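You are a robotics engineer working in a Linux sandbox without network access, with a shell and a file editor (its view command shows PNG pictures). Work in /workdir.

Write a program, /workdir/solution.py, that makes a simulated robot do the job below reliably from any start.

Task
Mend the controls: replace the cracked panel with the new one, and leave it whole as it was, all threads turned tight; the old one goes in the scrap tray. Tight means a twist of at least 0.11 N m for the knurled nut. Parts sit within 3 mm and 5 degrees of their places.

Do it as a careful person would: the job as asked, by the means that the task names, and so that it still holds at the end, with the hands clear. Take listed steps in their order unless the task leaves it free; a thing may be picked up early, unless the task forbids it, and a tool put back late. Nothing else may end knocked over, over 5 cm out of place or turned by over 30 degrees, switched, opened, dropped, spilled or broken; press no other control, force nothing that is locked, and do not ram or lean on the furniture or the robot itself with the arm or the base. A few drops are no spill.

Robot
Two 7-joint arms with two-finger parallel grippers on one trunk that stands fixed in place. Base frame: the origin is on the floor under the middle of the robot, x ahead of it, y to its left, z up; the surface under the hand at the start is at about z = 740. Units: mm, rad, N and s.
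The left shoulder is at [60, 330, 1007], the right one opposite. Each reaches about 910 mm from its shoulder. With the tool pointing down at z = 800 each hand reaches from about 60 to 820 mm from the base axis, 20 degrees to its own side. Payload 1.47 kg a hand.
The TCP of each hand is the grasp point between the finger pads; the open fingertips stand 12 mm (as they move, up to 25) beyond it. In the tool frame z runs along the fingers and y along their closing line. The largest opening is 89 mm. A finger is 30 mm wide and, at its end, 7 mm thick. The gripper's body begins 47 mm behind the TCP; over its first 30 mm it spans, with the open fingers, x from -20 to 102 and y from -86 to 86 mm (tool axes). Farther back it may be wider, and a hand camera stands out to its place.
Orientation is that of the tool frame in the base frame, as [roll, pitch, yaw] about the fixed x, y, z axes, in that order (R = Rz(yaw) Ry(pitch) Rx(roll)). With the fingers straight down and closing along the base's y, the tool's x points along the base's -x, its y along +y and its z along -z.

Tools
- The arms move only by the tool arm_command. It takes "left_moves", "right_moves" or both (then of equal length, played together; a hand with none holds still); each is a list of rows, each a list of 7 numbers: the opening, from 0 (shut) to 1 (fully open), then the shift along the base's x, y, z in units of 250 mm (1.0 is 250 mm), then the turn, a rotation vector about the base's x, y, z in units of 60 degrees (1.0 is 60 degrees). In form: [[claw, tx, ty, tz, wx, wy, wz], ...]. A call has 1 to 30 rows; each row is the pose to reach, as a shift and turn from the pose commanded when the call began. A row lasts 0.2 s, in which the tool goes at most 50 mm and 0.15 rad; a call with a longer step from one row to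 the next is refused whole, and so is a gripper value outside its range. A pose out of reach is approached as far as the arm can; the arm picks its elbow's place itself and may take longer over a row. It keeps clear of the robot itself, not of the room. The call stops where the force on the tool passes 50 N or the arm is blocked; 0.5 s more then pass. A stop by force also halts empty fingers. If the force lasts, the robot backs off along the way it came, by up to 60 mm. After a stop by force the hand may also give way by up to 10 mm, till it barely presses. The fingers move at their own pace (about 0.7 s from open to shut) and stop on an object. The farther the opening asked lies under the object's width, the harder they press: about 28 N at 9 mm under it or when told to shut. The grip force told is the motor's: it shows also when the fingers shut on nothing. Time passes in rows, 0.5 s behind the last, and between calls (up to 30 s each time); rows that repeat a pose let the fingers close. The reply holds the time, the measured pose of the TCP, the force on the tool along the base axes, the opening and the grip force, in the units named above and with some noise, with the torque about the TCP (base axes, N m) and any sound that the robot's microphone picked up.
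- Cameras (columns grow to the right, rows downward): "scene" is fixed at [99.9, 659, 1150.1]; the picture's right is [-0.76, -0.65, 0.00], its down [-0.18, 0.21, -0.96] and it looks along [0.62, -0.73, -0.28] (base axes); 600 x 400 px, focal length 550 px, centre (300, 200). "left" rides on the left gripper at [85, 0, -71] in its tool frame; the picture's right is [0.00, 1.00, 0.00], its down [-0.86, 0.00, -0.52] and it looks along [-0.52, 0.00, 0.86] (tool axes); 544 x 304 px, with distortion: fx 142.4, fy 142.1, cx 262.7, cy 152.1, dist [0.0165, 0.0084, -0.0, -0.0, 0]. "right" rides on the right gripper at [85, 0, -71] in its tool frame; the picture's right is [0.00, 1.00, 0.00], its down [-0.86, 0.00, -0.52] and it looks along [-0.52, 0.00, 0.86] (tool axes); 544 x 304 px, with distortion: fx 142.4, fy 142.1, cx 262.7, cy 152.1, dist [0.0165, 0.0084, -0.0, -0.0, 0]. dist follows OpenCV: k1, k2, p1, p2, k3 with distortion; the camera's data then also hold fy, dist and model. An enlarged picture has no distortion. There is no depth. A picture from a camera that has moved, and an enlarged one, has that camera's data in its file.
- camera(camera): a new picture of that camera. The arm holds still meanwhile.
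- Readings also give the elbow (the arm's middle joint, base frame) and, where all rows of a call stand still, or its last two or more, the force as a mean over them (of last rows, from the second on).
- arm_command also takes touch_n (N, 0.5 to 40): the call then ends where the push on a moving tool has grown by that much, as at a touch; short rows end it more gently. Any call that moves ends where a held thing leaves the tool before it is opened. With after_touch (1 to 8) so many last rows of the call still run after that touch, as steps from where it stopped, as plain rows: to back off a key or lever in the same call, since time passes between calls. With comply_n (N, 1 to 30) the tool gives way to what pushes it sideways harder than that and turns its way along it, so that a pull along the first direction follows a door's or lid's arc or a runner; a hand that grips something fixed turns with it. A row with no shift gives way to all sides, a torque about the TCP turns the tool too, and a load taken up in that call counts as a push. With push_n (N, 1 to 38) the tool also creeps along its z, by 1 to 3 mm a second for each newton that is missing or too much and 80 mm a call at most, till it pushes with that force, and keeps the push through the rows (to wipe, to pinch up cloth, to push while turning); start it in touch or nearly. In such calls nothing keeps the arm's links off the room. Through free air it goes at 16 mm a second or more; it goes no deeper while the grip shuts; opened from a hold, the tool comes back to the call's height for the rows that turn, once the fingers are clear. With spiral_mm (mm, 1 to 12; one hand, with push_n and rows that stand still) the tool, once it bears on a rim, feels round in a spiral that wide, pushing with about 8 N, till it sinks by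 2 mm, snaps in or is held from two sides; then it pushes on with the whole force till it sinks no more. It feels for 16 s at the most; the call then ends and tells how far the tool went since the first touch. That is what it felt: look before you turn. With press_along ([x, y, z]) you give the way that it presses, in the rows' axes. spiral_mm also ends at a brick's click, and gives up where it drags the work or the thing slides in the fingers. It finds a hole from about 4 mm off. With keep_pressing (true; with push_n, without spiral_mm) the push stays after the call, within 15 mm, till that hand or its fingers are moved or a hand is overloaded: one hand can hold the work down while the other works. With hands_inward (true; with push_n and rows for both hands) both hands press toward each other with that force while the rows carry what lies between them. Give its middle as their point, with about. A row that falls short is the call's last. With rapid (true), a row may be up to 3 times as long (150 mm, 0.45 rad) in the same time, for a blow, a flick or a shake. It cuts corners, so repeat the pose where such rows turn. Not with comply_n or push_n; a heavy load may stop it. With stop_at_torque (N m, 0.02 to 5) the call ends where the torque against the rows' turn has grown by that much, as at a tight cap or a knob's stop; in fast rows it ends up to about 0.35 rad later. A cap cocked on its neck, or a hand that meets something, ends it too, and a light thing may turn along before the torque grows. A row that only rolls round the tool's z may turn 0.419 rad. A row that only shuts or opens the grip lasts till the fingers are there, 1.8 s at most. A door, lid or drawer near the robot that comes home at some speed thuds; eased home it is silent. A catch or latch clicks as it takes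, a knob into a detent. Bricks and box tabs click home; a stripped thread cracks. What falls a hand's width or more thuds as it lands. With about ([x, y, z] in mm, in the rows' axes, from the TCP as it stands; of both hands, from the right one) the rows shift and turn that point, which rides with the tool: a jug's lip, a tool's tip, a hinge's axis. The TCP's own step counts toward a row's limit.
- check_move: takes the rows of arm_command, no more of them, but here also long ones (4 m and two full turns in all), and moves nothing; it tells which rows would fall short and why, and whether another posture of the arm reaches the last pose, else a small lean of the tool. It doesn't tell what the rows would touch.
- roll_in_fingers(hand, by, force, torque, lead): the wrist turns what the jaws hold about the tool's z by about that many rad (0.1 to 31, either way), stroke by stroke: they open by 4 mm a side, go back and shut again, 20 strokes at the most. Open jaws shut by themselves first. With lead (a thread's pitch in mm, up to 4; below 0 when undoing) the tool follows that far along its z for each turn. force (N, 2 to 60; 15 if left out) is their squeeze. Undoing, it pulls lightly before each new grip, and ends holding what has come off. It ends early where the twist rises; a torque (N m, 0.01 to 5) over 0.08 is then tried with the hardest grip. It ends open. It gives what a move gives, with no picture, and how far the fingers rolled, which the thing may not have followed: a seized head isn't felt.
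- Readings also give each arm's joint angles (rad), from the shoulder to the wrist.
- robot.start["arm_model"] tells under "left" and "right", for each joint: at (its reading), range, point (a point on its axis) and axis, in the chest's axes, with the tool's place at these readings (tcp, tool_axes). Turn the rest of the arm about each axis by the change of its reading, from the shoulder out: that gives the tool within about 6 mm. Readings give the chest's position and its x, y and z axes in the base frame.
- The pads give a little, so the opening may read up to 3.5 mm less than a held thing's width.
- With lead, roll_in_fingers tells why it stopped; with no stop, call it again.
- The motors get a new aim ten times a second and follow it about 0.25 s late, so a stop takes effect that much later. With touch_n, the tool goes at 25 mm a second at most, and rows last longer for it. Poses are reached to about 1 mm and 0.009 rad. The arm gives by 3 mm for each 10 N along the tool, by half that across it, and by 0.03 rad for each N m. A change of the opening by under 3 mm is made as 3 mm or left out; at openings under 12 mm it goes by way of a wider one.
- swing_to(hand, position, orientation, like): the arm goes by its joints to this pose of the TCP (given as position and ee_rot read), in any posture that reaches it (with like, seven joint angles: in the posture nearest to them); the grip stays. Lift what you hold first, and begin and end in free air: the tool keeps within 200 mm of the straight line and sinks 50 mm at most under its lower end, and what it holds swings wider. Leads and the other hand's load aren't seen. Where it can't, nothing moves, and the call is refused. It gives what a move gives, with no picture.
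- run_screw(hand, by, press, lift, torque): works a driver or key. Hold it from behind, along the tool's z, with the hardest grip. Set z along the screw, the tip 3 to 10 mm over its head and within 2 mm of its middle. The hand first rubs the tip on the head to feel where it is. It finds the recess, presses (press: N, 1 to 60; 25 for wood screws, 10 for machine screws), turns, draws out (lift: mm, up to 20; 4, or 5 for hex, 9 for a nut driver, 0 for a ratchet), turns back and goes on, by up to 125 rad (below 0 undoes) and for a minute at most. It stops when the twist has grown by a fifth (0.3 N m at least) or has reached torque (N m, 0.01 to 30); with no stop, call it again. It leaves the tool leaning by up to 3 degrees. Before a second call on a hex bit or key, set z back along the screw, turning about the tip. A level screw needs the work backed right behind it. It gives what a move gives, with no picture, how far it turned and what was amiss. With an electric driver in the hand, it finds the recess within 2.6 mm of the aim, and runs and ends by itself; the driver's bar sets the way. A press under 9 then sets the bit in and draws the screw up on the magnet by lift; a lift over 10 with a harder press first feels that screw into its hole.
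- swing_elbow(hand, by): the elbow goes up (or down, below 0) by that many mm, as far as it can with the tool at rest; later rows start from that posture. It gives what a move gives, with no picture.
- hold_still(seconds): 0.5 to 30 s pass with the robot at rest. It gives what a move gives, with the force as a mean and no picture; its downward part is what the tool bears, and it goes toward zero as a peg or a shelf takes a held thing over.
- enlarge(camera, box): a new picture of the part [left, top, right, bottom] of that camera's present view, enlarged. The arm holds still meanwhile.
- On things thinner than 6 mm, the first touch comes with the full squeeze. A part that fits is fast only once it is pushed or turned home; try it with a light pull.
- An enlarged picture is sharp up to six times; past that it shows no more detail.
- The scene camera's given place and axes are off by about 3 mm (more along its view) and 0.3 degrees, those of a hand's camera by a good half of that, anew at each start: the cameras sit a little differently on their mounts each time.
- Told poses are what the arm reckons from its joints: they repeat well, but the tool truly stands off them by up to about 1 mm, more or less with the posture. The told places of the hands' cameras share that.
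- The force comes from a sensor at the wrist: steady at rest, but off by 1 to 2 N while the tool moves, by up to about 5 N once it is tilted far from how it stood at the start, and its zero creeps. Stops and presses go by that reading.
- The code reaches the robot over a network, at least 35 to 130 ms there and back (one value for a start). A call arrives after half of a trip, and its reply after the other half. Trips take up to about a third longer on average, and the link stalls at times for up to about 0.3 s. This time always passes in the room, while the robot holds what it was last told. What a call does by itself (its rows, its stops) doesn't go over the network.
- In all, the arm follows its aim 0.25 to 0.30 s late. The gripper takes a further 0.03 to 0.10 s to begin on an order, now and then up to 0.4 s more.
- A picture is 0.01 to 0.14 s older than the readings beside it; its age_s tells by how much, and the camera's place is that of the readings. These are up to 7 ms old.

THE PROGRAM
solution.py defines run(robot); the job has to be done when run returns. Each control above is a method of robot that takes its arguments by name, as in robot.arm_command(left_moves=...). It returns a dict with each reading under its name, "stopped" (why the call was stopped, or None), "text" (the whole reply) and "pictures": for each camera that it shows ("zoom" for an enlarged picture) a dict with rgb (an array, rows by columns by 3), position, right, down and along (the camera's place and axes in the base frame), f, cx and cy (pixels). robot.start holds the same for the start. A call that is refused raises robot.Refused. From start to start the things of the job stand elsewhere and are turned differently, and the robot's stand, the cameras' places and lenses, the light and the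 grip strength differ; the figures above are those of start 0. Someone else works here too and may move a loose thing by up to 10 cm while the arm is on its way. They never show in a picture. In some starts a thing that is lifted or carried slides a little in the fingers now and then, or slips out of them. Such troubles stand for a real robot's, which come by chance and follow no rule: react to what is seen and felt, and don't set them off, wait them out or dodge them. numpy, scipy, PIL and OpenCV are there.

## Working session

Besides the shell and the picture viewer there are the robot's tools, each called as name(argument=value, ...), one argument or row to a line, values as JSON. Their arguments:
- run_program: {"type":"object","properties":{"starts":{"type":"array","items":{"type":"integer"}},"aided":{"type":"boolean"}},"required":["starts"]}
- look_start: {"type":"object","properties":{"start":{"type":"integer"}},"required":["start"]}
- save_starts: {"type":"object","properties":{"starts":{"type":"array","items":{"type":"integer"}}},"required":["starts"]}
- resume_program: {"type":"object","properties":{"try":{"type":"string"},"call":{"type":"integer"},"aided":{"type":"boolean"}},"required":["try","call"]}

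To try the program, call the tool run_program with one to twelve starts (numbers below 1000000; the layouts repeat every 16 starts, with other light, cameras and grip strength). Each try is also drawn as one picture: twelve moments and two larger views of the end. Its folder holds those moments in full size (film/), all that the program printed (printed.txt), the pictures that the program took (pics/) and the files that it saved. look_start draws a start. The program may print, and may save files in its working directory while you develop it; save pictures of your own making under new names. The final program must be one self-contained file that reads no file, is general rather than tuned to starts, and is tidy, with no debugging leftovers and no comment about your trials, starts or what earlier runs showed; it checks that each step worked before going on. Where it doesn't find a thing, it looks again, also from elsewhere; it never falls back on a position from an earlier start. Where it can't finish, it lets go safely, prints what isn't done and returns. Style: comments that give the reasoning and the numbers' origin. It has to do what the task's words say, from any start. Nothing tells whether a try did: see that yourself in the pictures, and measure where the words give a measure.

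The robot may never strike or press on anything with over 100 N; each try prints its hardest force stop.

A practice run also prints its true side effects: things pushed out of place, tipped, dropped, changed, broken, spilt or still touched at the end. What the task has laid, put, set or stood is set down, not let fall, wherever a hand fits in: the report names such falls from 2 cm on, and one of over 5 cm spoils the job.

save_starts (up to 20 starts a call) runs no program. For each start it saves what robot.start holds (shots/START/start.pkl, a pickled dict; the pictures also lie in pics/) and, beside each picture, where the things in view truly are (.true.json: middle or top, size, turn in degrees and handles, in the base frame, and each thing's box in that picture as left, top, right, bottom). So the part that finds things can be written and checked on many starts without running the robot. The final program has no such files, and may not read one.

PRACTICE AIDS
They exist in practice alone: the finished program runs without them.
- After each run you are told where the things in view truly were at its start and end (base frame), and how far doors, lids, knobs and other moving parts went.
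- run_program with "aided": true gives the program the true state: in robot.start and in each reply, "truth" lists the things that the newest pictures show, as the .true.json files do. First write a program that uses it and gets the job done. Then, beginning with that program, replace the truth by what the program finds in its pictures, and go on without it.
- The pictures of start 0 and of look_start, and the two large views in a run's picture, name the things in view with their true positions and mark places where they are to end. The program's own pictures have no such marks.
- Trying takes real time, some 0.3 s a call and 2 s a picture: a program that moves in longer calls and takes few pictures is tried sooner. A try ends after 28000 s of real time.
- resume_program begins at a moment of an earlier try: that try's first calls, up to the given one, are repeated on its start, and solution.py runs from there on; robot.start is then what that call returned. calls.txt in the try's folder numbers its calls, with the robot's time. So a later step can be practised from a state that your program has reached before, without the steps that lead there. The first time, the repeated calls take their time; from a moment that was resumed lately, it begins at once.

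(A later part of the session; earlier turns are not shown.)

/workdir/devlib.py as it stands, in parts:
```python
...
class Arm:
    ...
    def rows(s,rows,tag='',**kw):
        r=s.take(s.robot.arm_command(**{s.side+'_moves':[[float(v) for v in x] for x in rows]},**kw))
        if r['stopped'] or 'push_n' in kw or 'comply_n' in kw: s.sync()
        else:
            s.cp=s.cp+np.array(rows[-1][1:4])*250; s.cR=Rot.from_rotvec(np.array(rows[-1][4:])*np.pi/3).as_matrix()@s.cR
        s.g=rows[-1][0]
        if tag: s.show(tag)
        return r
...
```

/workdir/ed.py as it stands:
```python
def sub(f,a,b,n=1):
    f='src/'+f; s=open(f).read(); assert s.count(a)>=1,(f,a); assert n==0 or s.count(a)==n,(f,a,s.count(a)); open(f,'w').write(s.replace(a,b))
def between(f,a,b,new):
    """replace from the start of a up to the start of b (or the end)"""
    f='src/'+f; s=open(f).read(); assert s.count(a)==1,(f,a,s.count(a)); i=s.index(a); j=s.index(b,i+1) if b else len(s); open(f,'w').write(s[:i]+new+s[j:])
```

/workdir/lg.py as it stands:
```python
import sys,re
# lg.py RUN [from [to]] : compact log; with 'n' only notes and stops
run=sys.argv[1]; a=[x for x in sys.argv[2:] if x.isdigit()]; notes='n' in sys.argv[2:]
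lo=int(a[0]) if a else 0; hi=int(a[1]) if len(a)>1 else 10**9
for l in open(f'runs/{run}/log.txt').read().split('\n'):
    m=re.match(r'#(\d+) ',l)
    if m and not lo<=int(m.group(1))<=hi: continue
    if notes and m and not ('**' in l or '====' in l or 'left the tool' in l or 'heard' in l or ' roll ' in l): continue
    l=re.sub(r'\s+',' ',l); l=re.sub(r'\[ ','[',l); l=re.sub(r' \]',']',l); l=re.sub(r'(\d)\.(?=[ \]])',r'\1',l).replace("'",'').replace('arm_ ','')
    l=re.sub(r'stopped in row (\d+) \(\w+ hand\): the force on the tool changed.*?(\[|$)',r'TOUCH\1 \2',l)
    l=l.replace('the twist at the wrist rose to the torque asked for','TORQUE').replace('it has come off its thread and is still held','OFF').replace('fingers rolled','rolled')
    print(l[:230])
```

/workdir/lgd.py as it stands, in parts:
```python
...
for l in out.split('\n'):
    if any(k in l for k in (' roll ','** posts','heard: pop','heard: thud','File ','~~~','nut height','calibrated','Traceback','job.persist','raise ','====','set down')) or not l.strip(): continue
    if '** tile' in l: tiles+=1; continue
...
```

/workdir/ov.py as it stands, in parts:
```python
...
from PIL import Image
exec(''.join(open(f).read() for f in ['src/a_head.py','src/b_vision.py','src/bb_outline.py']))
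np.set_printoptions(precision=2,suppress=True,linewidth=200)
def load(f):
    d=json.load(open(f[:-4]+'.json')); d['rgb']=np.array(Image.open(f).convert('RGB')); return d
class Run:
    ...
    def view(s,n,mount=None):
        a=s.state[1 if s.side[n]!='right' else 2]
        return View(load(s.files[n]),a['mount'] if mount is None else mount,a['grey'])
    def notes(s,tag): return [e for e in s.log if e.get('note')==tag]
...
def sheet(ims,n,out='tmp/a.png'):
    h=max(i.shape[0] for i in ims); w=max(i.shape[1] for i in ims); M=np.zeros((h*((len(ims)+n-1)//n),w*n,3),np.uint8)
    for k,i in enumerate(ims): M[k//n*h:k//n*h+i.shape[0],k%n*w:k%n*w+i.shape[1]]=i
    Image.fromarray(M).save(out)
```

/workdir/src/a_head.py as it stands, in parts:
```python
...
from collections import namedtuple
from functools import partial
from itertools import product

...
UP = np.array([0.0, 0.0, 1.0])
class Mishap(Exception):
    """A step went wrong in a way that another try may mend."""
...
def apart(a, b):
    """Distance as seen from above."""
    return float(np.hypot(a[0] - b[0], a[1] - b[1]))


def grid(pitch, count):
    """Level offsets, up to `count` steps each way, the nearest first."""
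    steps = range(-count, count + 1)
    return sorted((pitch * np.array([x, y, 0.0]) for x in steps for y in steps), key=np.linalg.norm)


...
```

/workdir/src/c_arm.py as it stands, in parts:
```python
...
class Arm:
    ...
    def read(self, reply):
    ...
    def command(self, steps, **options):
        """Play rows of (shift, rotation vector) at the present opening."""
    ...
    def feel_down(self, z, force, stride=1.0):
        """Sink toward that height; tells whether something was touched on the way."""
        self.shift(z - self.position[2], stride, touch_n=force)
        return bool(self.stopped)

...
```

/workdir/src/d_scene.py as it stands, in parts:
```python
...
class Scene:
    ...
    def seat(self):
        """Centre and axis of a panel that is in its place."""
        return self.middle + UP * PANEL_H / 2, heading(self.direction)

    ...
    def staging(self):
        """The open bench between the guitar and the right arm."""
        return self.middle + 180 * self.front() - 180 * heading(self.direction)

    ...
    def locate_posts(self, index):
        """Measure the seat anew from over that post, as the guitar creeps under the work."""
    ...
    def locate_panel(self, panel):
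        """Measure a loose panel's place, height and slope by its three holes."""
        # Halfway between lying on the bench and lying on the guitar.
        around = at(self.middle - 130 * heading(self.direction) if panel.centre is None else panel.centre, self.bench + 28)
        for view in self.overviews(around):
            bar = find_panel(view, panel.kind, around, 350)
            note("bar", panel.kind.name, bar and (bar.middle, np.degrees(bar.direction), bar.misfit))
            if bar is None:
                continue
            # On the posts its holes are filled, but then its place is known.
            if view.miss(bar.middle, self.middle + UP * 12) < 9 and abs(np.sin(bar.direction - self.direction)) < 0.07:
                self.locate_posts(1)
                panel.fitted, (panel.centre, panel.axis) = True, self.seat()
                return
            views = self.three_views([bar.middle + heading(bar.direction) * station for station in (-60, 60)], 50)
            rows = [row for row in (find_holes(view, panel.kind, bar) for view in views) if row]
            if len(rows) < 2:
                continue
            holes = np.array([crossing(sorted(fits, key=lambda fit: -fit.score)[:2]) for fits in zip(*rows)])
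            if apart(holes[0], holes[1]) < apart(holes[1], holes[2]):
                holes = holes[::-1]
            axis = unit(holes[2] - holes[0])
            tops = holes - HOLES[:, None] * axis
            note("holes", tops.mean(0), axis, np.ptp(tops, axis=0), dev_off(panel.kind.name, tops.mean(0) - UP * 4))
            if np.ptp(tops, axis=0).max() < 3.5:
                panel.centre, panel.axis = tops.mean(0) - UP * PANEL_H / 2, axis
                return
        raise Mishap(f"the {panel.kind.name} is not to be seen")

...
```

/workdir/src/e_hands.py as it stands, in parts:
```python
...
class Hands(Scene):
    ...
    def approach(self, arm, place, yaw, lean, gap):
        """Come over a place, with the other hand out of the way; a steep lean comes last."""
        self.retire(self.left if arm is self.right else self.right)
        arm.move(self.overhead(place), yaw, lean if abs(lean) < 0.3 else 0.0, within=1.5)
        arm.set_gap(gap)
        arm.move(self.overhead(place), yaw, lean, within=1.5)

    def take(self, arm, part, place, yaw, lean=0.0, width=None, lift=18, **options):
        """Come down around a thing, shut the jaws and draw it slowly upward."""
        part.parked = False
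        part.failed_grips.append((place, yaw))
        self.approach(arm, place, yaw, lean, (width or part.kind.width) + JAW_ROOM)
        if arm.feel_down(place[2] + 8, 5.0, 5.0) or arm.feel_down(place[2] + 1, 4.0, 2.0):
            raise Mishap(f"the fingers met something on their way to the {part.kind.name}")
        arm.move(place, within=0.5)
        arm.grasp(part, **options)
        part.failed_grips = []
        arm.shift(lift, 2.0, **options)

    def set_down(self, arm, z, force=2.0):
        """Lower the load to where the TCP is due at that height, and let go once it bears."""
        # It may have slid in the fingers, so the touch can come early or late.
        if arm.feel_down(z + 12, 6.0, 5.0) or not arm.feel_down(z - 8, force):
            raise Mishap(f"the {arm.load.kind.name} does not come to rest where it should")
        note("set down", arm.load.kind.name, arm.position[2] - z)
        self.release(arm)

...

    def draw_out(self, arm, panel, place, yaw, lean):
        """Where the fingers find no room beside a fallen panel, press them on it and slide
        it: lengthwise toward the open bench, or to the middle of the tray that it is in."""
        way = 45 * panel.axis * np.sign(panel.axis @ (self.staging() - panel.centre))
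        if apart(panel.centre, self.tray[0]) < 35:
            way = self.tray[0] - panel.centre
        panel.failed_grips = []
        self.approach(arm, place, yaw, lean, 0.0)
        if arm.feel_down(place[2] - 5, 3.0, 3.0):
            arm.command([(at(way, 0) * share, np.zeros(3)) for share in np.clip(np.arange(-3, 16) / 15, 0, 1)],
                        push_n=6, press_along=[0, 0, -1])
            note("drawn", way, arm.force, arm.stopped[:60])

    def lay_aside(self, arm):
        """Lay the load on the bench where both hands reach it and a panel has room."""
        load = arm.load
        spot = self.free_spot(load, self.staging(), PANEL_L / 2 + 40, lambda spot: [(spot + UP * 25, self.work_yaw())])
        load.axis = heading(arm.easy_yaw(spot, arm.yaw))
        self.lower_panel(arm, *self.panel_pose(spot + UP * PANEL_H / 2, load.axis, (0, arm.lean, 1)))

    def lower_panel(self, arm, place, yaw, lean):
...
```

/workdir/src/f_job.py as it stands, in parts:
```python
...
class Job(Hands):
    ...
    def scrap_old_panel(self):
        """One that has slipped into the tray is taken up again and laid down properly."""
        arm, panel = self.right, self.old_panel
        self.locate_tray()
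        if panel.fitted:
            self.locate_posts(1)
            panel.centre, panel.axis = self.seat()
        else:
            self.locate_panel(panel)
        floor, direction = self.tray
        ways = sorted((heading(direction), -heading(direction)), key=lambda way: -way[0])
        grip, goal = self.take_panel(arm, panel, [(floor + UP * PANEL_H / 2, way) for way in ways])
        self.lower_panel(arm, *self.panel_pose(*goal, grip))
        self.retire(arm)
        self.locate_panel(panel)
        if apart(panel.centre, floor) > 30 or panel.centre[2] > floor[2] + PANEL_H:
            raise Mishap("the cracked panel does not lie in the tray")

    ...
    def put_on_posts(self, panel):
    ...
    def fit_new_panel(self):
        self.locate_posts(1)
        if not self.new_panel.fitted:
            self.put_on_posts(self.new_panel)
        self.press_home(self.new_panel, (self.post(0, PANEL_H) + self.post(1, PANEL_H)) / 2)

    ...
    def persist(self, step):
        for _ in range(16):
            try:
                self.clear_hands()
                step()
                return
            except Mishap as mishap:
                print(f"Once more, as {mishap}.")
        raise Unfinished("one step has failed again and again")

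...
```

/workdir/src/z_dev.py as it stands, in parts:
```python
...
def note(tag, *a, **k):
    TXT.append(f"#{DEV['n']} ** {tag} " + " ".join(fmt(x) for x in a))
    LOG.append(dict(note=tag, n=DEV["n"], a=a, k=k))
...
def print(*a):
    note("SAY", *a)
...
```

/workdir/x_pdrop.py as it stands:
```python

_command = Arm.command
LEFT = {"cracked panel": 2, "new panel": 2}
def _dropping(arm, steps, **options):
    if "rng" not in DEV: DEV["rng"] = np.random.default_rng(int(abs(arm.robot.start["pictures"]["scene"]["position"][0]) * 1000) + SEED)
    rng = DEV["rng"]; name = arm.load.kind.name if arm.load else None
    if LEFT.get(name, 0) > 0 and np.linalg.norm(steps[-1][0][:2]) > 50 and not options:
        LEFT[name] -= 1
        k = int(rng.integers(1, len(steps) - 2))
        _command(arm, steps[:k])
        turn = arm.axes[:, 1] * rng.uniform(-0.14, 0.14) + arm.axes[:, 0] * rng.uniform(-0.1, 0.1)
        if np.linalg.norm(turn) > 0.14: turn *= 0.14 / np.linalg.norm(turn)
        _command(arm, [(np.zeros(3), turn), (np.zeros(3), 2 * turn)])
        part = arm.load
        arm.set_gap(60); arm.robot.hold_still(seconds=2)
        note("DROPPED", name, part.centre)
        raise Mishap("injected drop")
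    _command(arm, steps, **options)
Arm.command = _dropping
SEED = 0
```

```bash
cd /workdir && cat > lgp.py <<'E'
import sys,re,subprocess
out=subprocess.run(['python','lg.py',sys.argv[1],'n'],capture_output=True,text=True).stdout.split('==== '+(sys.argv[2] if len(sys.argv)>2 else '8'))[1]
line='';rows=[]
for l in out.split('\n')[1:]:
    if not l.startswith('#') or any(k in l for k in('** posts','====','** tray','heard','set down')): continue
    n=l.split()[0]; l=l.split(' ',1)[1].replace('** ','').replace('Once more, as ','').replace('the fingers met something on their way to the','MET').replace(' panel','')
    l=re.sub(r'(\d+\.\d)\d+(?=[ \]])',r'\1',l) if 'bar' in l or 'grip' in l else l
    line+=l+' | '
    if 'SAY' in l: rows.append(n+' '+line); line=''
for r in (rows+[line])[:int(sys.argv[3]) if len(sys.argv)>3 else 9]: print(r[:330])
E
for s in 15 7 2; do echo == $s; python lgp.py 023_start$s 8 9; done; python - <<'E'
exec(open('ov.py').read())
ims=[]
for s in (15,7,2):
    R=Run(f'023_start{s}'); 
    e=[x for x in R.notes('bar')][-1]
    ns=[n for n in R.files if n<=e['n']][-1:]+[n for n in R.files if n>e['n']][1:2]
    for n in (ns+ns)[:2]:
        im=cv2.resize(R.view(n).picture['rgb'],(560,313)); cv2.putText(im,str(s),(5,25),0,1,(255,255,0),2); ims.append(im)
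sheet(ims,2)
E
```

```text
== 15
#399 bar new [[520.9 -138.7 767.6] 5.0 5.1] | holes [524.36 -139.43 756.42] [-1 -0.09 -0] [0.15 0.05 0] off[0.4 0.6 -1.6] tilt0 yaw5 | grip [-15 0.0 1] left [4.0 124.0 124.0] | DROPPED new [532.88 15.18 835.76] | SAY injected drop. | 
#405 SAY the posts are not to be seen. | 
#411 SAY the posts are not to be seen. | 
#417 SAY the posts are not to be seen. | 
#423 SAY the posts are not to be seen. | 
#429 SAY the posts are not to be seen. | 
#435 SAY the posts are not to be seen. | 
#441 SAY the posts are not to be seen. | 
#447 SAY the posts are not to be seen. | 
== 7
#280 bar new [[640.7 -91.6 767.8] 2.2 9.0] | holes [643.81 -91.42 757.53] [-1 -0.03 -0.01] [0.15 0.06 0.26] off[-0.2 -0.4 -0.5] tilt0 yaw2 | grip [30 0.0 1] left [8.0 128.0 120.0] | DROPPED new [597.69 19.34 836.81] | SAY injected drop. | 
#296 bar new [[605.4 -61 767.8] 132.5 9.5] | holes [610.39 -64.52 750.12] [-0.67 0.74 -0.03] [0.05 0.05 0.05] off[-0.6 -0.5 -0.9] tilt2 yaw-48 | grip [-15 0.0 1] left [4.0 124.0 124.0] | SAY MET new. | 
#314 bar new [[604.2 -65.6 767.8] 132.5 10.9] | holes [610.67 -64.92 750.33] [-0.67 0.74 -0.03] [0.05 0.01 0.02] off[-0.3 0.1 -0.7] tilt2 yaw-48 | grip [-15 0.0 1] left [4.0 124.0 124.0] | drawn [-30.06 33.46 -1.22] [-1.2 0.9 9.6]  | SAY the new first had to be slid into the open. | 
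#332 bar new [[575.6 -42.9 767.8] 135.0 14.3] | holes [580.17 -39.27 747.77] [-0.7 0.72 -0] [0.02 0.07 0.03] off[-0.8 -0.3 -0.2] tilt0 yaw-46 | grip [-40 0.0 1] left [31.0 151.0 138.0] | SAY MET new. | 
#350 bar new [[575.1 -39.2 767.8] 135.0 11.5] | holes [580.36 -39.25 747.53] [-0.7 0.72 -0] [0.11 0.09 0.13] off[-0.6 -0.2 -0.5] tilt0 yaw-46 | grip [-40 0.0 1] left [31.0 151.0 135.0] | drawn [-31.42 32.21 -0.11] [0.7 -1.3 6.5]  | SAY the new first had to be slid into the open. | 
#368 bar new [[547.8 -11.6 767.8] 134.3 10.0] | holes [551.52 -8.66 747.64] [-0.7 0.72 -0] [0.02 0.04 0.04] off[-0.5 -0.7 -0.4] tilt0 yaw-46 | grip [0 0.0 1] left [107.0 227.0 217.0] | SAY MET new. | 
#386 bar new [[546.5 -9.6 767.8] 135.0 10.0] | holes [551.71 -8.81 747.68] [-0.7 0.72 -0] [0.47 0.32 0.38] off[-0.3 -0.8 -0.3] tilt0 yaw-46 | grip [-40 -0.1 1] left [103.0 223.0 207.0] | drawn [-31.41 32.23 -0.16] [1 -0.5 7.1]  | SAY the new first had to be slid into the open. | 
#405 bar new [[515.8 19.2 767.8] 132.6 9.6] | holes [519.48 21.99 748] [-0.69 0.73 -0] [0.09 0.03 0.32] off[-0.5 -1 0] tilt0 yaw-47 | grip [40 0.2 1] left [67.0 187.0 187.0] | SAY MET new. | 
#423 bar new [[514.4 21.0 767.8] 133.1 9.8] | holes [520.04 21.61 746.8] [-0.69 0.73 -0] [0.34 0.36 0.32] off[0 -1.4 -1.2] tilt0 yaw-47 | grip [40 0.2 1] left [73.0 193.0 193.0] | drawn [30.85 -32.77 0.06] [-1.7 1.7 4.8]  | SAY the new first had to be slid into the open. | 
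== 2
#380 bar new [[540.3 -111.5 768.0] 175.9 6.8] | holes [543.03 -112.15 756.35] [-1 0.07 -0.01] [0.14 0.04 0.07] off[1 0.9 -1.6] tilt0 yaw-4 | grip [0 0.0 1] left [0.0 120.0 120.0] | DROPPED new [539.2 -22.24 836.96] | SAY injected drop. | 
#405 bar new [[544.3 -27.2 768.0] 147.9 17.2] | holes [532.32 -27.35 799.47] [-0.83 0.56 -0.03] [3.34 2.23 1.53] off[-1.7 -0.4 -1.5] tilt42 yaw-32 | grip [-15 0.0 1] left [4.0 124.0 124.0] | DROPPED new [537.34 -13.62 832] | SAY injected drop. | 
#445 bar new [[538.5 -1.2 768.0] 130.1 43.1] | bar new [[554.8 -14.4 768.0] 129.9 32.8] | bar new [[550.3 12.0 768.0] 129.9 21.0] | bar new [[562.9 -3.9 768.0] 129.5 26.3] | holes [539.58 3.78 787.95] [0.43 -0.87 0.22] [11.38 6.64 10.65] off[12.6 6.8 -17.1] tilt90 yaw-50 | SAY the new is not to be seen. | 
#481 bar new [[538.2 -0.7 768.0] 130.1 44.7] | bar new [[554.0 -14.2 768.0] 129.8 32.2] | bar new [[550.3 11.6 768.0] 129.9 21.0] | bar new [[562.4 -4.3 768.0] 129.9 25.9] | holes [536.03 -2.01 795.57] [-0.4 0.88 -0.24] [0.89 4.15 7.79] off[9 1 -9.4] tilt90 yaw-50 | SAY the new is not to be seen. | 
#517 bar new [[538.8 -0.7 768.0] 130.1 40.7] | bar new [[818.8 259.9 768.0] 38.1 12.2] | bar new [[549.8 11.8 768.0] 129.9 21.3] | bar new [[563.8 -3.8 768.0] 129.5 27.3] | holes [545.48 7.95 785.14] [0.54 -0.82 0.22] [3.45 5.25 1.39] off[18.5 11 -19.9] tilt90 yaw-50 | SAY the new is not to be seen. | 
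#553 bar new [[538.8 -0.9 768.0] 130.1 44.7] | holes [521.68 1.09 823.43] [0.65 -0.75 0.08] [14.7 16.93 2.69] off[-5.3 4.1 18.4] tilt90 yaw-50 | bar new [[554.5 -13.8 768.0] 129.8 31.2] | bar new [[550.5 11.8 768.0] 130.3 21.1] | bar new [[563.1 -3.9 768.0] 129.8 26.1] | holes [543.4 7.69 787.44] [0.6 -0.79 0.13] [4.35 5.73 0.94
#597 bar new [[539.0 -0.7 768.0] 130.1 41.2] | holes [521.8 -0.13 824.17] [0.6 -0.8 0.06] [13.27 17.6 1.39] off[-5.2 2.9 19.2] tilt90 yaw-50 | bar new [[440.6 -333.1 768.0] 146.3 29.1] | bar new [[552.3 13.1 768.0] 128.6 20.5] | holes [523.61 -4.76 805.32] [-0.65 0.76 0.01] [0.83 1.13 0.62] off[-3.4 -1.8 0.3] tilt90 yaw-50 | gri
#599 SAY the new does not come to rest where it should. | 
#601 SAY the new does not come to rest where it should. | 
```

View /workdir/tmp/a.png

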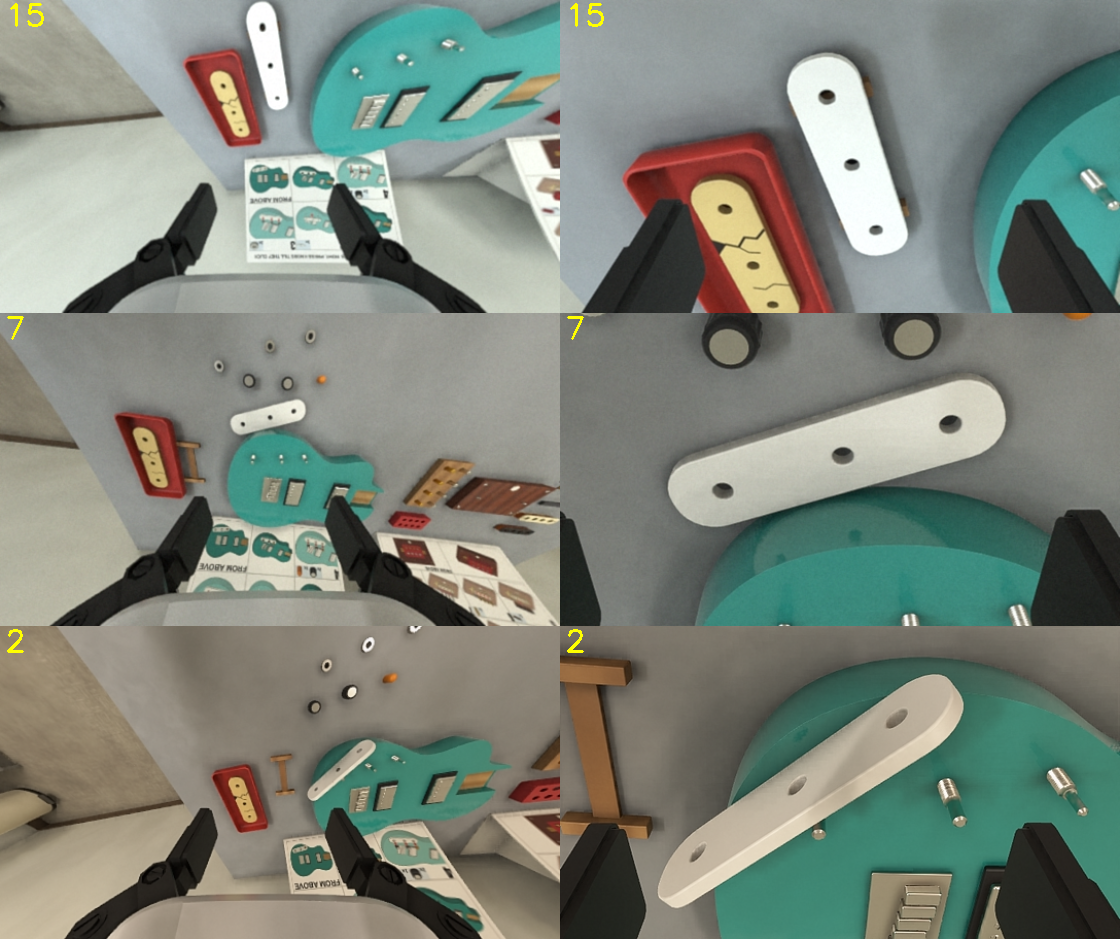

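```bash
cd /workdir && python - <<'E'
from ed import *
between('e_hands.py','    def draw_out(self, arm, panel, place, yaw, lean):','    def lay_aside(self, arm):','''    def draw_out(self, arm, panel, place, yaw, lean):
        """Where the fingers find no room beside a fallen panel, press them on it and slide it away."""
        obstacles = self.obstacles(panel) - panel.centre
        obstacles = obstacles[obstacles[:, 2] > -2]

        def beside(shift, length, width):
            along, across = (abs((obstacles - shift) @ way) for way in (panel.axis, np.cross(UP, panel.axis)))
            return ((along < length / 2) & (across < width / 2)).sum()

        # Least in its way, then most room for the fingers, then nearest to the open bench.
        way = min(grid(15, 3)[1:], key=lambda way: 5 * sum(beside(way * share, 150, 38) for share in (0.5, 1.0))
                  + beside(way, 60, 80) + apart(panel.centre + way, self.staging()) / 10)
        panel.failed_grips = []
        self.approach(arm, place, yaw, lean, 0.0)
        if arm.feel_down(place[2] - 5, 3.0, 3.0):
            arm.command([(way * share, np.zeros(3)) for share in np.clip(np.arange(-3, 16) / 15, 0, 1)],
                        push_n=6, press_along=[0, 0, -1])
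            note("drawn", way, arm.force, arm.stopped[:60])

''')
sub('e_hands.py','''        # It may have slid in the fingers, so the touch can come early or late.
        if arm.feel_down(z + 12, 6.0, 5.0) or not arm.feel_down(z - 8, force):
            raise Mishap(f"the {arm.load.kind.name} does not come to rest where it should")
''','''        # It may have slid in the fingers, so the touch can come early or late.
        arm.feel_down(z + 12, 6.0, 5.0)
        if not arm.feel_down(z - 8, force):
            raise Mishap(f"the {arm.load.kind.name} finds nothing to rest on")
''')
sub('d_scene.py','''                self.locate_posts(1)
                panel.fitted, (panel.centre, panel.axis) = True, self.seat()
                return
''','''                with suppress(Mishap):
                    self.locate_posts(1)
                    panel.fitted, (panel.centre, panel.axis) = True, self.seat()
                    return
''')
sub('a_head.py','from functools import partial\n','from contextlib import suppress\nfrom functools import partial\n')
sub('f_job.py','''        self.locate_panel(panel)
        grip, (centre, axis) =''','''        # A panel that has slipped may lie on the shafts and hide them.
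        if apart(panel.centre, self.middle) > 100:
            self.locate_posts(1)
        self.locate_panel(panel)
        grip, (centre, axis) =''')
sub('f_job.py','''        self.locate_posts(1)
        if not self.new_panel.fitted:
            self.put_on_posts(self.new_panel)
''','''        if not self.new_panel.fitted:
            self.put_on_posts(self.new_panel)
''')
E
sed -i 's/^SEED = 0/SEED = 1/' x_pdrop.py; sed -i 's/"cracked panel": 2, "new panel": 2/"cracked panel": 1, "new panel": 2/' x_pdrop.py; python build.py dev extra=x_pdrop.py && python chk.py
```

```text
1550 lines
undefined []
unused top ['time', 'run']
unknown attrs []
long lines [817, 849, 856, 905, 931, 933, 1283, 1466, 1470, 1472, 1473, 1509, 1535]
```

run_program(
  starts=[15,7,2,8,11,12,13,14],
  aided=true,
)

```text
start 15: the program ran to its end; ended at 1488 s after 651 calls; force stops 0; side effects: none; picture: runs/024_start15/film.png
truly, at the start (base frame, mm): new panel middle [524.0, -140.0, 754.0], turned 5.0 degrees; knurled nut middle [521.0, 101.0, 791.0], turned -90.0 degrees; switch tip middle [521.0, 101.0, 806.0], turned -90.0 degrees; knurled nut middle [528.0, 51.0, 791.0], turned -90.0 degrees; black knob middle [528.0, 51.0, 805.0], turned -90.0 degrees; knurled nut middle [537.0, -8.0, 791.0], turned -90.0 degrees; black knob middle [537.0, -8.0, 805.0], turned -90.0 degrees; cracked panel middle [529.0, 45.0, 784.0], turned -82.0 degrees; scrap tray top [593.0, -235.0, 744.0], turned -90.0 degrees; panel rest middle [524.0, -140.0, 745.0], turned 5.0 degrees; guitar body middle [622.0, 132.0, 774.0], turned -90.0 degrees; scrap tray middle [593.0, -235.0, 752.0], turned -90.0 degrees; gold pole piece middle [519.0, 452.0, 759.0], turned -90.0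 degrees; gold pole piece middle [555.0, 452.0, 759.0], turned -90.0 degrees; gold pole piece middle [591.0, 452.0, 759.0], turned -90.0 degrees; silver pole piece middle [519.0, 488.0, 759.0], turned -90.0 degrees
truly, at the end (base frame, mm): new panel middle [524.0, -140.0, 754.0], turned 5.0 degrees; knurled nut middle [431.0, 127.0, 743.0], turned -104.0 degrees; switch tip middle [376.0, 98.0, 750.0], turned -90.0 degrees; knurled nut middle [327.0, 56.0, 743.0], turned -105.0 degrees; black knob middle [396.0, 38.0, 749.0], turned -90.0 degrees; knurled nut middle [341.0, -7.0, 743.0], turned -105.0 degrees; black knob middle [401.0, -28.0, 749.0], turned -90.0 degrees; cracked panel middle [549.0, -22.0, 797.0], turned -109.0 degrees; scrap tray top [593.0, -235.0, 744.0], turned -90.0 degrees; panel rest middle [524.0, -140.0, 745.0], turned 5.0 degrees; guitar body middle [622.0, 133.0, 774.0], turned -90.0 degrees; scrap tray middle [593.0, -235.0, 752.0], turned -90.0 degrees
DEV FAIL 7 649 Unfinished('one step has failed again and again')

start 7: the program ran to its end; ended at 1337 s after 504 calls; force stops 0; side effects: none; picture: runs/024_start7/film.png
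truly, at the start (base frame, mm): new panel middle [644.0, -91.0, 754.0], turned 2.0 degrees; knurled nut middle [571.0, 151.0, 791.0], turned -90.0 degrees; switch tip middle [571.0, 151.0, 806.0], turned -90.0 degrees; black knob middle [578.0, 101.0, 805.0], turned -90.0 degrees; knurled nut middle [586.0, 42.0, 791.0], turned -90.0 degrees; black knob middle [586.0, 42.0, 805.0], turned -90.0 degrees; cracked panel middle [579.0, 95.0, 784.0], turned -82.0 degrees; scrap tray top [643.0, -185.0, 744.0], turned -90.0 degrees; scrap tray middle [643.0, -185.0, 752.0], turned -90.0 degrees; panel rest middle [644.0, -91.0, 745.0], turned 2.0 degrees; guitar body middle [672.0, 182.0, 774.0], turned -90.0 degrees; gold pole piece middle [569.0, 502.0, 759.0], turned -90.0 degrees
truly, at the end (base frame, mm): new panel middle [644.0, -91.0, 754.0], turned 2.0 degrees; knurled nut middle [372.0, 109.0, 743.0], turned -103.0 degrees; switch tip middle [423.0, 149.0, 750.0], turned -90.0 degrees; knurled nut middle [393.0, 50.0, 743.0], turned -104.0 degrees; black knob middle [444.0, 89.0, 749.0], turned -90.0 degrees; knurled nut middle [409.0, -21.0, 743.0], turned -104.0 degrees; black knob middle [454.0, 24.0, 749.0], turned -90.0 degrees; cracked panel middle [646.0, -186.0, 765.0], turned -180.0 degrees; scrap tray top [643.0, -185.0, 744.0], turned -90.0 degrees; scrap tray middle [643.0, -185.0, 752.0], turned -90.0 degrees; panel rest middle [644.0, -91.0, 745.0], turned 2.0 degrees
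DEV FAIL 7 502 Unfinished('one step has failed again and again')

start 2: the program ran to its end; ended at 2772 s after 893 calls; force stops 0; side effects: cp scrap was pushed out of place; picture: runs/024_start2/film.png
truly, at the start (base frame, mm): new panel middle [542.0, -113.0, 754.0], turned -4.0 degrees; knurled nut middle [521.0, 101.0, 791.0], turned -90.0 degrees; switch tip middle [521.0, 101.0, 806.0], turned -90.0 degrees; knurled nut middle [528.0, 51.0, 791.0], turned -90.0 degrees; black knob middle [528.0, 51.0, 805.0], turned -90.0 degrees; knurled nut middle [537.0, -8.0, 791.0], turned -90.0 degrees; black knob middle [537.0, -8.0, 805.0], turned -90.0 degrees; cracked panel middle [529.0, 45.0, 784.0], turned -82.0 degrees; scrap tray top [593.0, -235.0, 744.0], turned -90.0 degrees; panel rest middle [542.0, -113.0, 745.0], turned -4.0 degrees; scrap tray middle [593.0, -235.0, 752.0], turned -90.0 degrees; guitar body middle [622.0, 132.0, 774.0], turned -90.0 degrees
truly, at the end (base frame, mm): new panel middle [527.0, 51.0, 784.0], turned -83.0 degrees; knurled nut middle [520.0, 107.0, 791.0], turned -143.0 degrees; switch tip middle [520.0, 107.0, 806.0], turned -95.0 degrees; knurled nut middle [527.0, 57.0, 791.0], turned -119.0 degrees; black knob middle [527.0, 57.0, 805.0], turned -103.0 degrees; knurled nut middle [534.0, -2.0, 791.0], turned -119.0 degrees; black knob middle [534.0, -2.0, 805.0], turned -101.0 degrees; cracked panel middle [398.0, -203.0, 748.0], turned 180.0 degrees; scrap tray top [396.0, -203.0, 744.0], turned -90.0 degrees; silver pole piece middle [519.0, 488.0, 759.0], turned -90.0 degrees; gold pole piece middle [519.0, 452.0, 759.0], turned -90.0 degrees; silver pole piece middle [555.0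, 488.0, 759.0], turned -90.0 degrees; gold pole piece middle [555.0, 452.0, 759.0], turned -90.0 degrees; pole holder middle [573.0, 470.0, 747.0], turned 0.0 degrees; silver pole piece middle [591.0, 488.0, 759.0], turned -90.0 degrees; gold pole piece middle [591.0, 452.0, 759.0], turned -90.0 degrees
DEV done 15 893 22 mishaps

start 8: the program ran to its end; ended at 2566 s after 952 calls; force stops 0; side effects: none; picture: runs/024_start8/film.png
truly, at the start (base frame, mm): new panel middle [655.0, -119.0, 754.0], turned 6.0 degrees; knurled nut middle [571.0, 101.0, 791.0], turned -90.0 degrees; switch tip middle [571.0, 101.0, 806.0], turned -90.0 degrees; knurled nut middle [578.0, 51.0, 791.0], turned -90.0 degrees; black knob middle [578.0, 51.0, 805.0], turned -90.0 degrees; knurled nut middle [587.0, -8.0, 791.0], turned -90.0 degrees; black knob middle [587.0, -8.0, 805.0], turned -90.0 degrees; cracked panel middle [579.0, 45.0, 784.0], turned -82.0 degrees; scrap tray top [643.0, -235.0, 744.0], turned -90.0 degrees; scrap tray middle [643.0, -235.0, 752.0], turned -90.0 degrees; panel rest middle [655.0, -119.0, 745.0], turned 6.0 degrees
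truly, at the end (base frame, mm): new panel middle [576.0, 49.0, 784.0], turned -82.0 degrees; knurled nut middle [569.0, 104.0, 791.0], turned -120.0 degrees; switch tip middle [569.0, 104.0, 806.0], turned -93.0 degrees; knurled nut middle [576.0, 55.0, 791.0], turned -118.0 degrees; black knob middle [576.0, 55.0, 805.0], turned -105.0 degrees; knurled nut middle [583.0, -5.0, 791.0], turned -119.0 degrees; black knob middle [583.0, -5.0, 805.0], turned -99.0 degrees; cracked panel middle [641.0, -234.0, 748.0], turned -180.0 degrees; silver pole piece middle [569.0, 488.0, 759.0], turned -90.0 degrees; gold pole piece middle [569.0, 452.0, 759.0], turned -90.0 degrees; silver pole piece middle [605.0, 488.0, 759.0], turned -90.0 degrees; gold pole piece middle [605.0, 452.0, 759.0], turned -90.0 degrees; pole holder middle [623.0, 470.0, 747.0], turned 0.0 degrees; silver pole piece middle [641.0, 488.0, 759.0], turned -90.0 degrees; gold pole piece middle [641.0, 452.0, 759.0], turned -90.0 degrees
DEV done 15 952 15 mishaps

start 11: the program ran to its end; ended at 2093 s after 554 calls; force stops 0; side effects: none; picture: runs/024_start11/film.png
truly, at the start (base frame, mm): new panel middle [677.0, -82.0, 754.0], turned 0.0 degrees; knurled nut middle [571.0, 151.0, 791.0], turned -90.0 degrees; switch tip middle [571.0, 151.0, 806.0], turned -90.0 degrees; knurled nut middle [578.0, 101.0, 791.0], turned -90.0 degrees; black knob middle [578.0, 101.0, 805.0], turned -90.0 degrees; knurled nut middle [586.0, 42.0, 791.0], turned -90.0 degrees; black knob middle [586.0, 42.0, 805.0], turned -90.0 degrees; cracked panel middle [579.0, 95.0, 784.0], turned -82.0 degrees; scrap tray top [643.0, -185.0, 744.0], turned -90.0 degrees; scrap tray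 middle [643.0, -185.0, 752.0], turned -90.0 degrees; guitar body middle [672.0, 182.0, 774.0], turned -90.0 degrees
truly, at the end (base frame, mm): new panel middle [576.0, 100.0, 784.0], turned -84.0 degrees; knurled nut middle [569.0, 156.0, 791.0], turned -120.0 degrees; switch tip middle [569.0, 156.0, 806.0], turned -91.0 degrees; knurled nut middle [575.0, 106.0, 791.0], turned -120.0 degrees; black knob middle [575.0, 106.0, 805.0], turned -97.0 degrees; knurled nut middle [581.0, 47.0, 791.0], turned -122.0 degrees; black knob middle [581.0, 47.0, 805.0], turned -95.0 degrees; cracked panel middle [643.0, -185.0, 748.0], turned 180.0 degrees; scrap tray top [643.0, -185.0, 744.0], turned -90.0 degrees; gold pole piece middle [569.0, 502.0, 759.0], turned -90.0 degrees; silver pole piece middle [569.0, 538.0, 759.0], turned -90.0 degrees; gold pole piece middle [605.0, 502.0, 759.0], turned -90.0 degrees; silver pole piece middle [605.0, 538.0, 759.0], turned -90.0 degrees; pole holder middle [623.0, 520.0, 747.0], turned 0.0 degrees; gold pole piece middle [641.0, 502.0, 759.0], turned -90.0 degrees
DEV done 15 554 5 mishaps

start 12: the program ran to its end; ended at 2052 s after 556 calls; force stops 0; side effects: none; picture: runs/024_start12/film.png
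truly, at the start (base frame, mm): new panel middle [628.0, -125.0, 754.0], turned -13.0 degrees; knurled nut middle [571.0, 101.0, 791.0], turned -90.0 degrees; switch tip middle [571.0, 101.0, 806.0], turned -90.0 degrees; knurled nut middle [578.0, 51.0, 791.0], turned -90.0 degrees; black knob middle [578.0, 51.0, 805.0], turned -90.0 degrees; knurled nut middle [587.0, -8.0, 791.0], turned -90.0 degrees; black knob middle [587.0, -8.0, 805.0], turned -90.0 degrees; cracked panel middle [579.0, 45.0, 784.0], turned -82.0 degrees; scrap tray top [643.0, -235.0, 744.0], turned -90.0 degrees; scrap tray middle [643.0, -235.0, 752.0], turned -90.0 degrees; panel rest middle [628.0, -125.0, 745.0], turned -13.0 degrees; guitar body middle [672.0, 132.0, 774.0], turned -90.0 degrees; gold pole piece middle [569.0, 452.0, 759.0], turned -90.0 degrees; gold pole piece middle [605.0, 452.0, 759.0], turned -90.0 degrees; silver pole piece middle [569.0, 488.0, 759.0], turned -90.0 degrees; gold pole piece middle [641.0, 452.0, 759.0], turned -90.0 degrees
truly, at the end (base frame, mm): new panel middle [578.0, 43.0, 784.0], turned -81.0 degrees; knurled nut middle [570.0, 98.0, 791.0], turned -178.0 degrees; switch tip middle [570.0, 98.0, 806.0], turned -92.0 degrees; knurled nut middle [577.0, 49.0, 791.0], turned -121.0 degrees; black knob middle [577.0, 49.0, 805.0], turned -102.0 degrees; knurled nut middle [586.0, -11.0, 791.0], turned -120.0 degrees; black knob middle [586.0, -11.0, 805.0], turned -102.0 degrees; cracked panel middle [644.0, -236.0, 748.0], turned 180.0 degrees; scrap tray top [643.0, -235.0, 744.0], turned -90.0 degrees; silver pole piece middle [569.0, 488.0, 759.0], turned -90.0 degrees; gold pole piece middle [569.0, 452.0, 759.0], turned -90.0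 degrees; silver pole piece middle [605.0, 488.0, 759.0], turned -90.0 degrees; gold pole piece middle [605.0, 452.0, 759.0], turned -90.0 degrees; pole holder middle [623.0, 470.0, 747.0], turned 0.0 degrees; silver pole piece middle [641.0, 488.0, 759.0], turned -90.0 degrees; gold pole piece middle [641.0, 452.0, 759.0], turned -90.0 degrees
DEV done 15 556 3 mishaps

start 13: the program ran to its end; ended at 2028 s after 522 calls; force stops 0; side effects: none; picture: runs/024_start13/film.png
truly, at the start (base frame, mm): new panel middle [692.0, -24.0, 754.0], turned -11.0 degrees; knurled nut middle [621.0, 201.0, 791.0], turned -90.0 degrees; switch tip middle [621.0, 201.0, 806.0], turned -90.0 degrees; knurled nut middle [628.0, 151.0, 791.0], turned -90.0 degrees; black knob middle [628.0, 151.0, 805.0], turned -90.0 degrees; knurled nut middle [636.0, 92.0, 791.0], turned -90.0 degrees; black knob middle [636.0, 92.0, 805.0], turned -90.0 degrees; cracked panel middle [629.0, 145.0, 784.0], turned -82.0 degrees; scrap tray top [693.0, -135.0, 744.0], turned -90.0 degrees; scrap tray middle [693.0, -135.0, 752.0], turned -90.0 degrees; panel rest middle [692.0, -24.0, 745.0], turned -11.0 degrees; guitar body middle [722.0, 232.0, 774.0], turned -90.0 degrees
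truly, at the end (base frame, mm): new panel middle [627.0, 149.0, 784.0], turned -82.0 degrees; knurled nut middle [620.0, 205.0, 791.0], turned -122.0 degrees; switch tip middle [620.0, 205.0, 806.0], turned -92.0 degrees; knurled nut middle [626.0, 155.0, 791.0], turned -120.0 degrees; black knob middle [626.0, 155.0, 805.0], turned -62.0 degrees; knurled nut middle [634.0, 95.0, 791.0], turned -120.0 degrees; black knob middle [634.0, 95.0, 805.0], turned -103.0 degrees; cracked panel middle [694.0, -134.0, 748.0], turned 180.0 degrees; scrap tray top [693.0, -135.0, 744.0], turned -90.0 degrees; gold pole piece middle [619.0, 552.0, 759.0], turned -90.0 degrees; silver pole piece middle [619.0, 588.0, 759.0], turned -90.0 degrees
DEV done 15 522 4 mishaps

start 14: the program ran to its end; ended at 2119 s after 550 calls; force stops 0; side effects: none; picture: runs/024_start14/film.png
truly, at the start (base frame, mm): new panel middle [551.0, -67.0, 754.0], turned -7.0 degrees; knurled nut middle [521.0, 150.0, 791.0], turned -90.0 degrees; switch tip middle [521.0, 150.0, 806.0], turned -90.0 degrees; knurled nut middle [528.0, 101.0, 791.0], turned -90.0 degrees; black knob middle [528.0, 101.0, 805.0], turned -90.0 degrees; knurled nut middle [537.0, 42.0, 791.0], turned -90.0 degrees; black knob middle [537.0, 42.0, 805.0], turned -90.0 degrees; cracked panel middle [529.0, 95.0, 784.0], turned -82.0 degrees; scrap tray top [593.0, -185.0, 744.0], turned -90.0 degrees; guitar body middle [622.0, 181.0, 774.0], turned -90.0 degrees; panel rest middle [551.0, -67.0, 745.0], turned -7.0 degrees; scrap tray middle [593.0, -185.0, 752.0], turned -90.0 degrees; gold pole piece middle [519.0, 502.0, 759.0], turned -90.0 degrees; gold pole piece middle [555.0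, 502.0, 759.0], turned -90.0 degrees; gold pole piece middle [591.0, 502.0, 759.0], turned -90.0 degrees; silver pole piece middle [519.0, 538.0, 759.0], turned -90.0 degrees
truly, at the end (base frame, mm): new panel middle [528.0, 92.0, 784.0], turned -81.0 degrees; knurled nut middle [520.0, 147.0, 791.0], turned -121.0 degrees; switch tip middle [520.0, 147.0, 806.0], turned -91.0 degrees; knurled nut middle [528.0, 98.0, 791.0], turned -139.0 degrees; black knob middle [528.0, 98.0, 805.0], turned -106.0 degrees; knurled nut middle [536.0, 38.0, 791.0], turned -120.0 degrees; black knob middle [536.0, 38.0, 805.0], turned -94.0 degrees; cracked panel middle [605.0, -185.0, 748.0], turned 180.0 degrees; scrap tray top [593.0, -185.0, 744.0], turned -90.0 degrees; gold pole piece middle [519.0, 502.0, 759.0], turned -90.0 degrees; silver pole piece middle [519.0, 538.0, 759.0], turned -90.0 degrees; gold pole piece middle [555.0, 502.0, 759.0], turned -90.0 degrees; silver pole piece middle [555.0, 538.0, 759.0], turned -90.0 degrees; pole holder middle [573.0, 520.0, 747.0], turned 0.0 degrees; gold pole piece middle [591.0, 502.0, 759.0], turned -90.0 degrees; silver pole piece middle [591.0, 538.0, 759.0], turned -90.0 degrees
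DEV done 15 550 7 mishaps
```

```bash
cd /workdir && ls && wc -l src/*.py
```

```text
build.py
chk.py
devlib.py
dist.py
ed.py
exp.py
lastp.py
lg.py
lgd.py
lgp.py
mont.py
old
ov.py
pics
rolls.py
runs
shots
solution.py
src
start0
t1.py
t10.py
t2.py
t3.py
t4.py
t5.py
t6.py
t7.py
t8.py
t9.py
t_col.py
t_ex.py
t_sv.py
tmp
tr.py
vis0.py
x_drop.py
x_lean.py
x_pdrop.py
x_settle.py
  127 src/a_head.py
  131 src/b_vision.py
  201 src/bb_outline.py
  180 src/c_arm.py
  299 src/d_scene.py
  242 src/e_hands.py
  261 src/f_job.py
   86 src/z_dev.py
 1527 total
```

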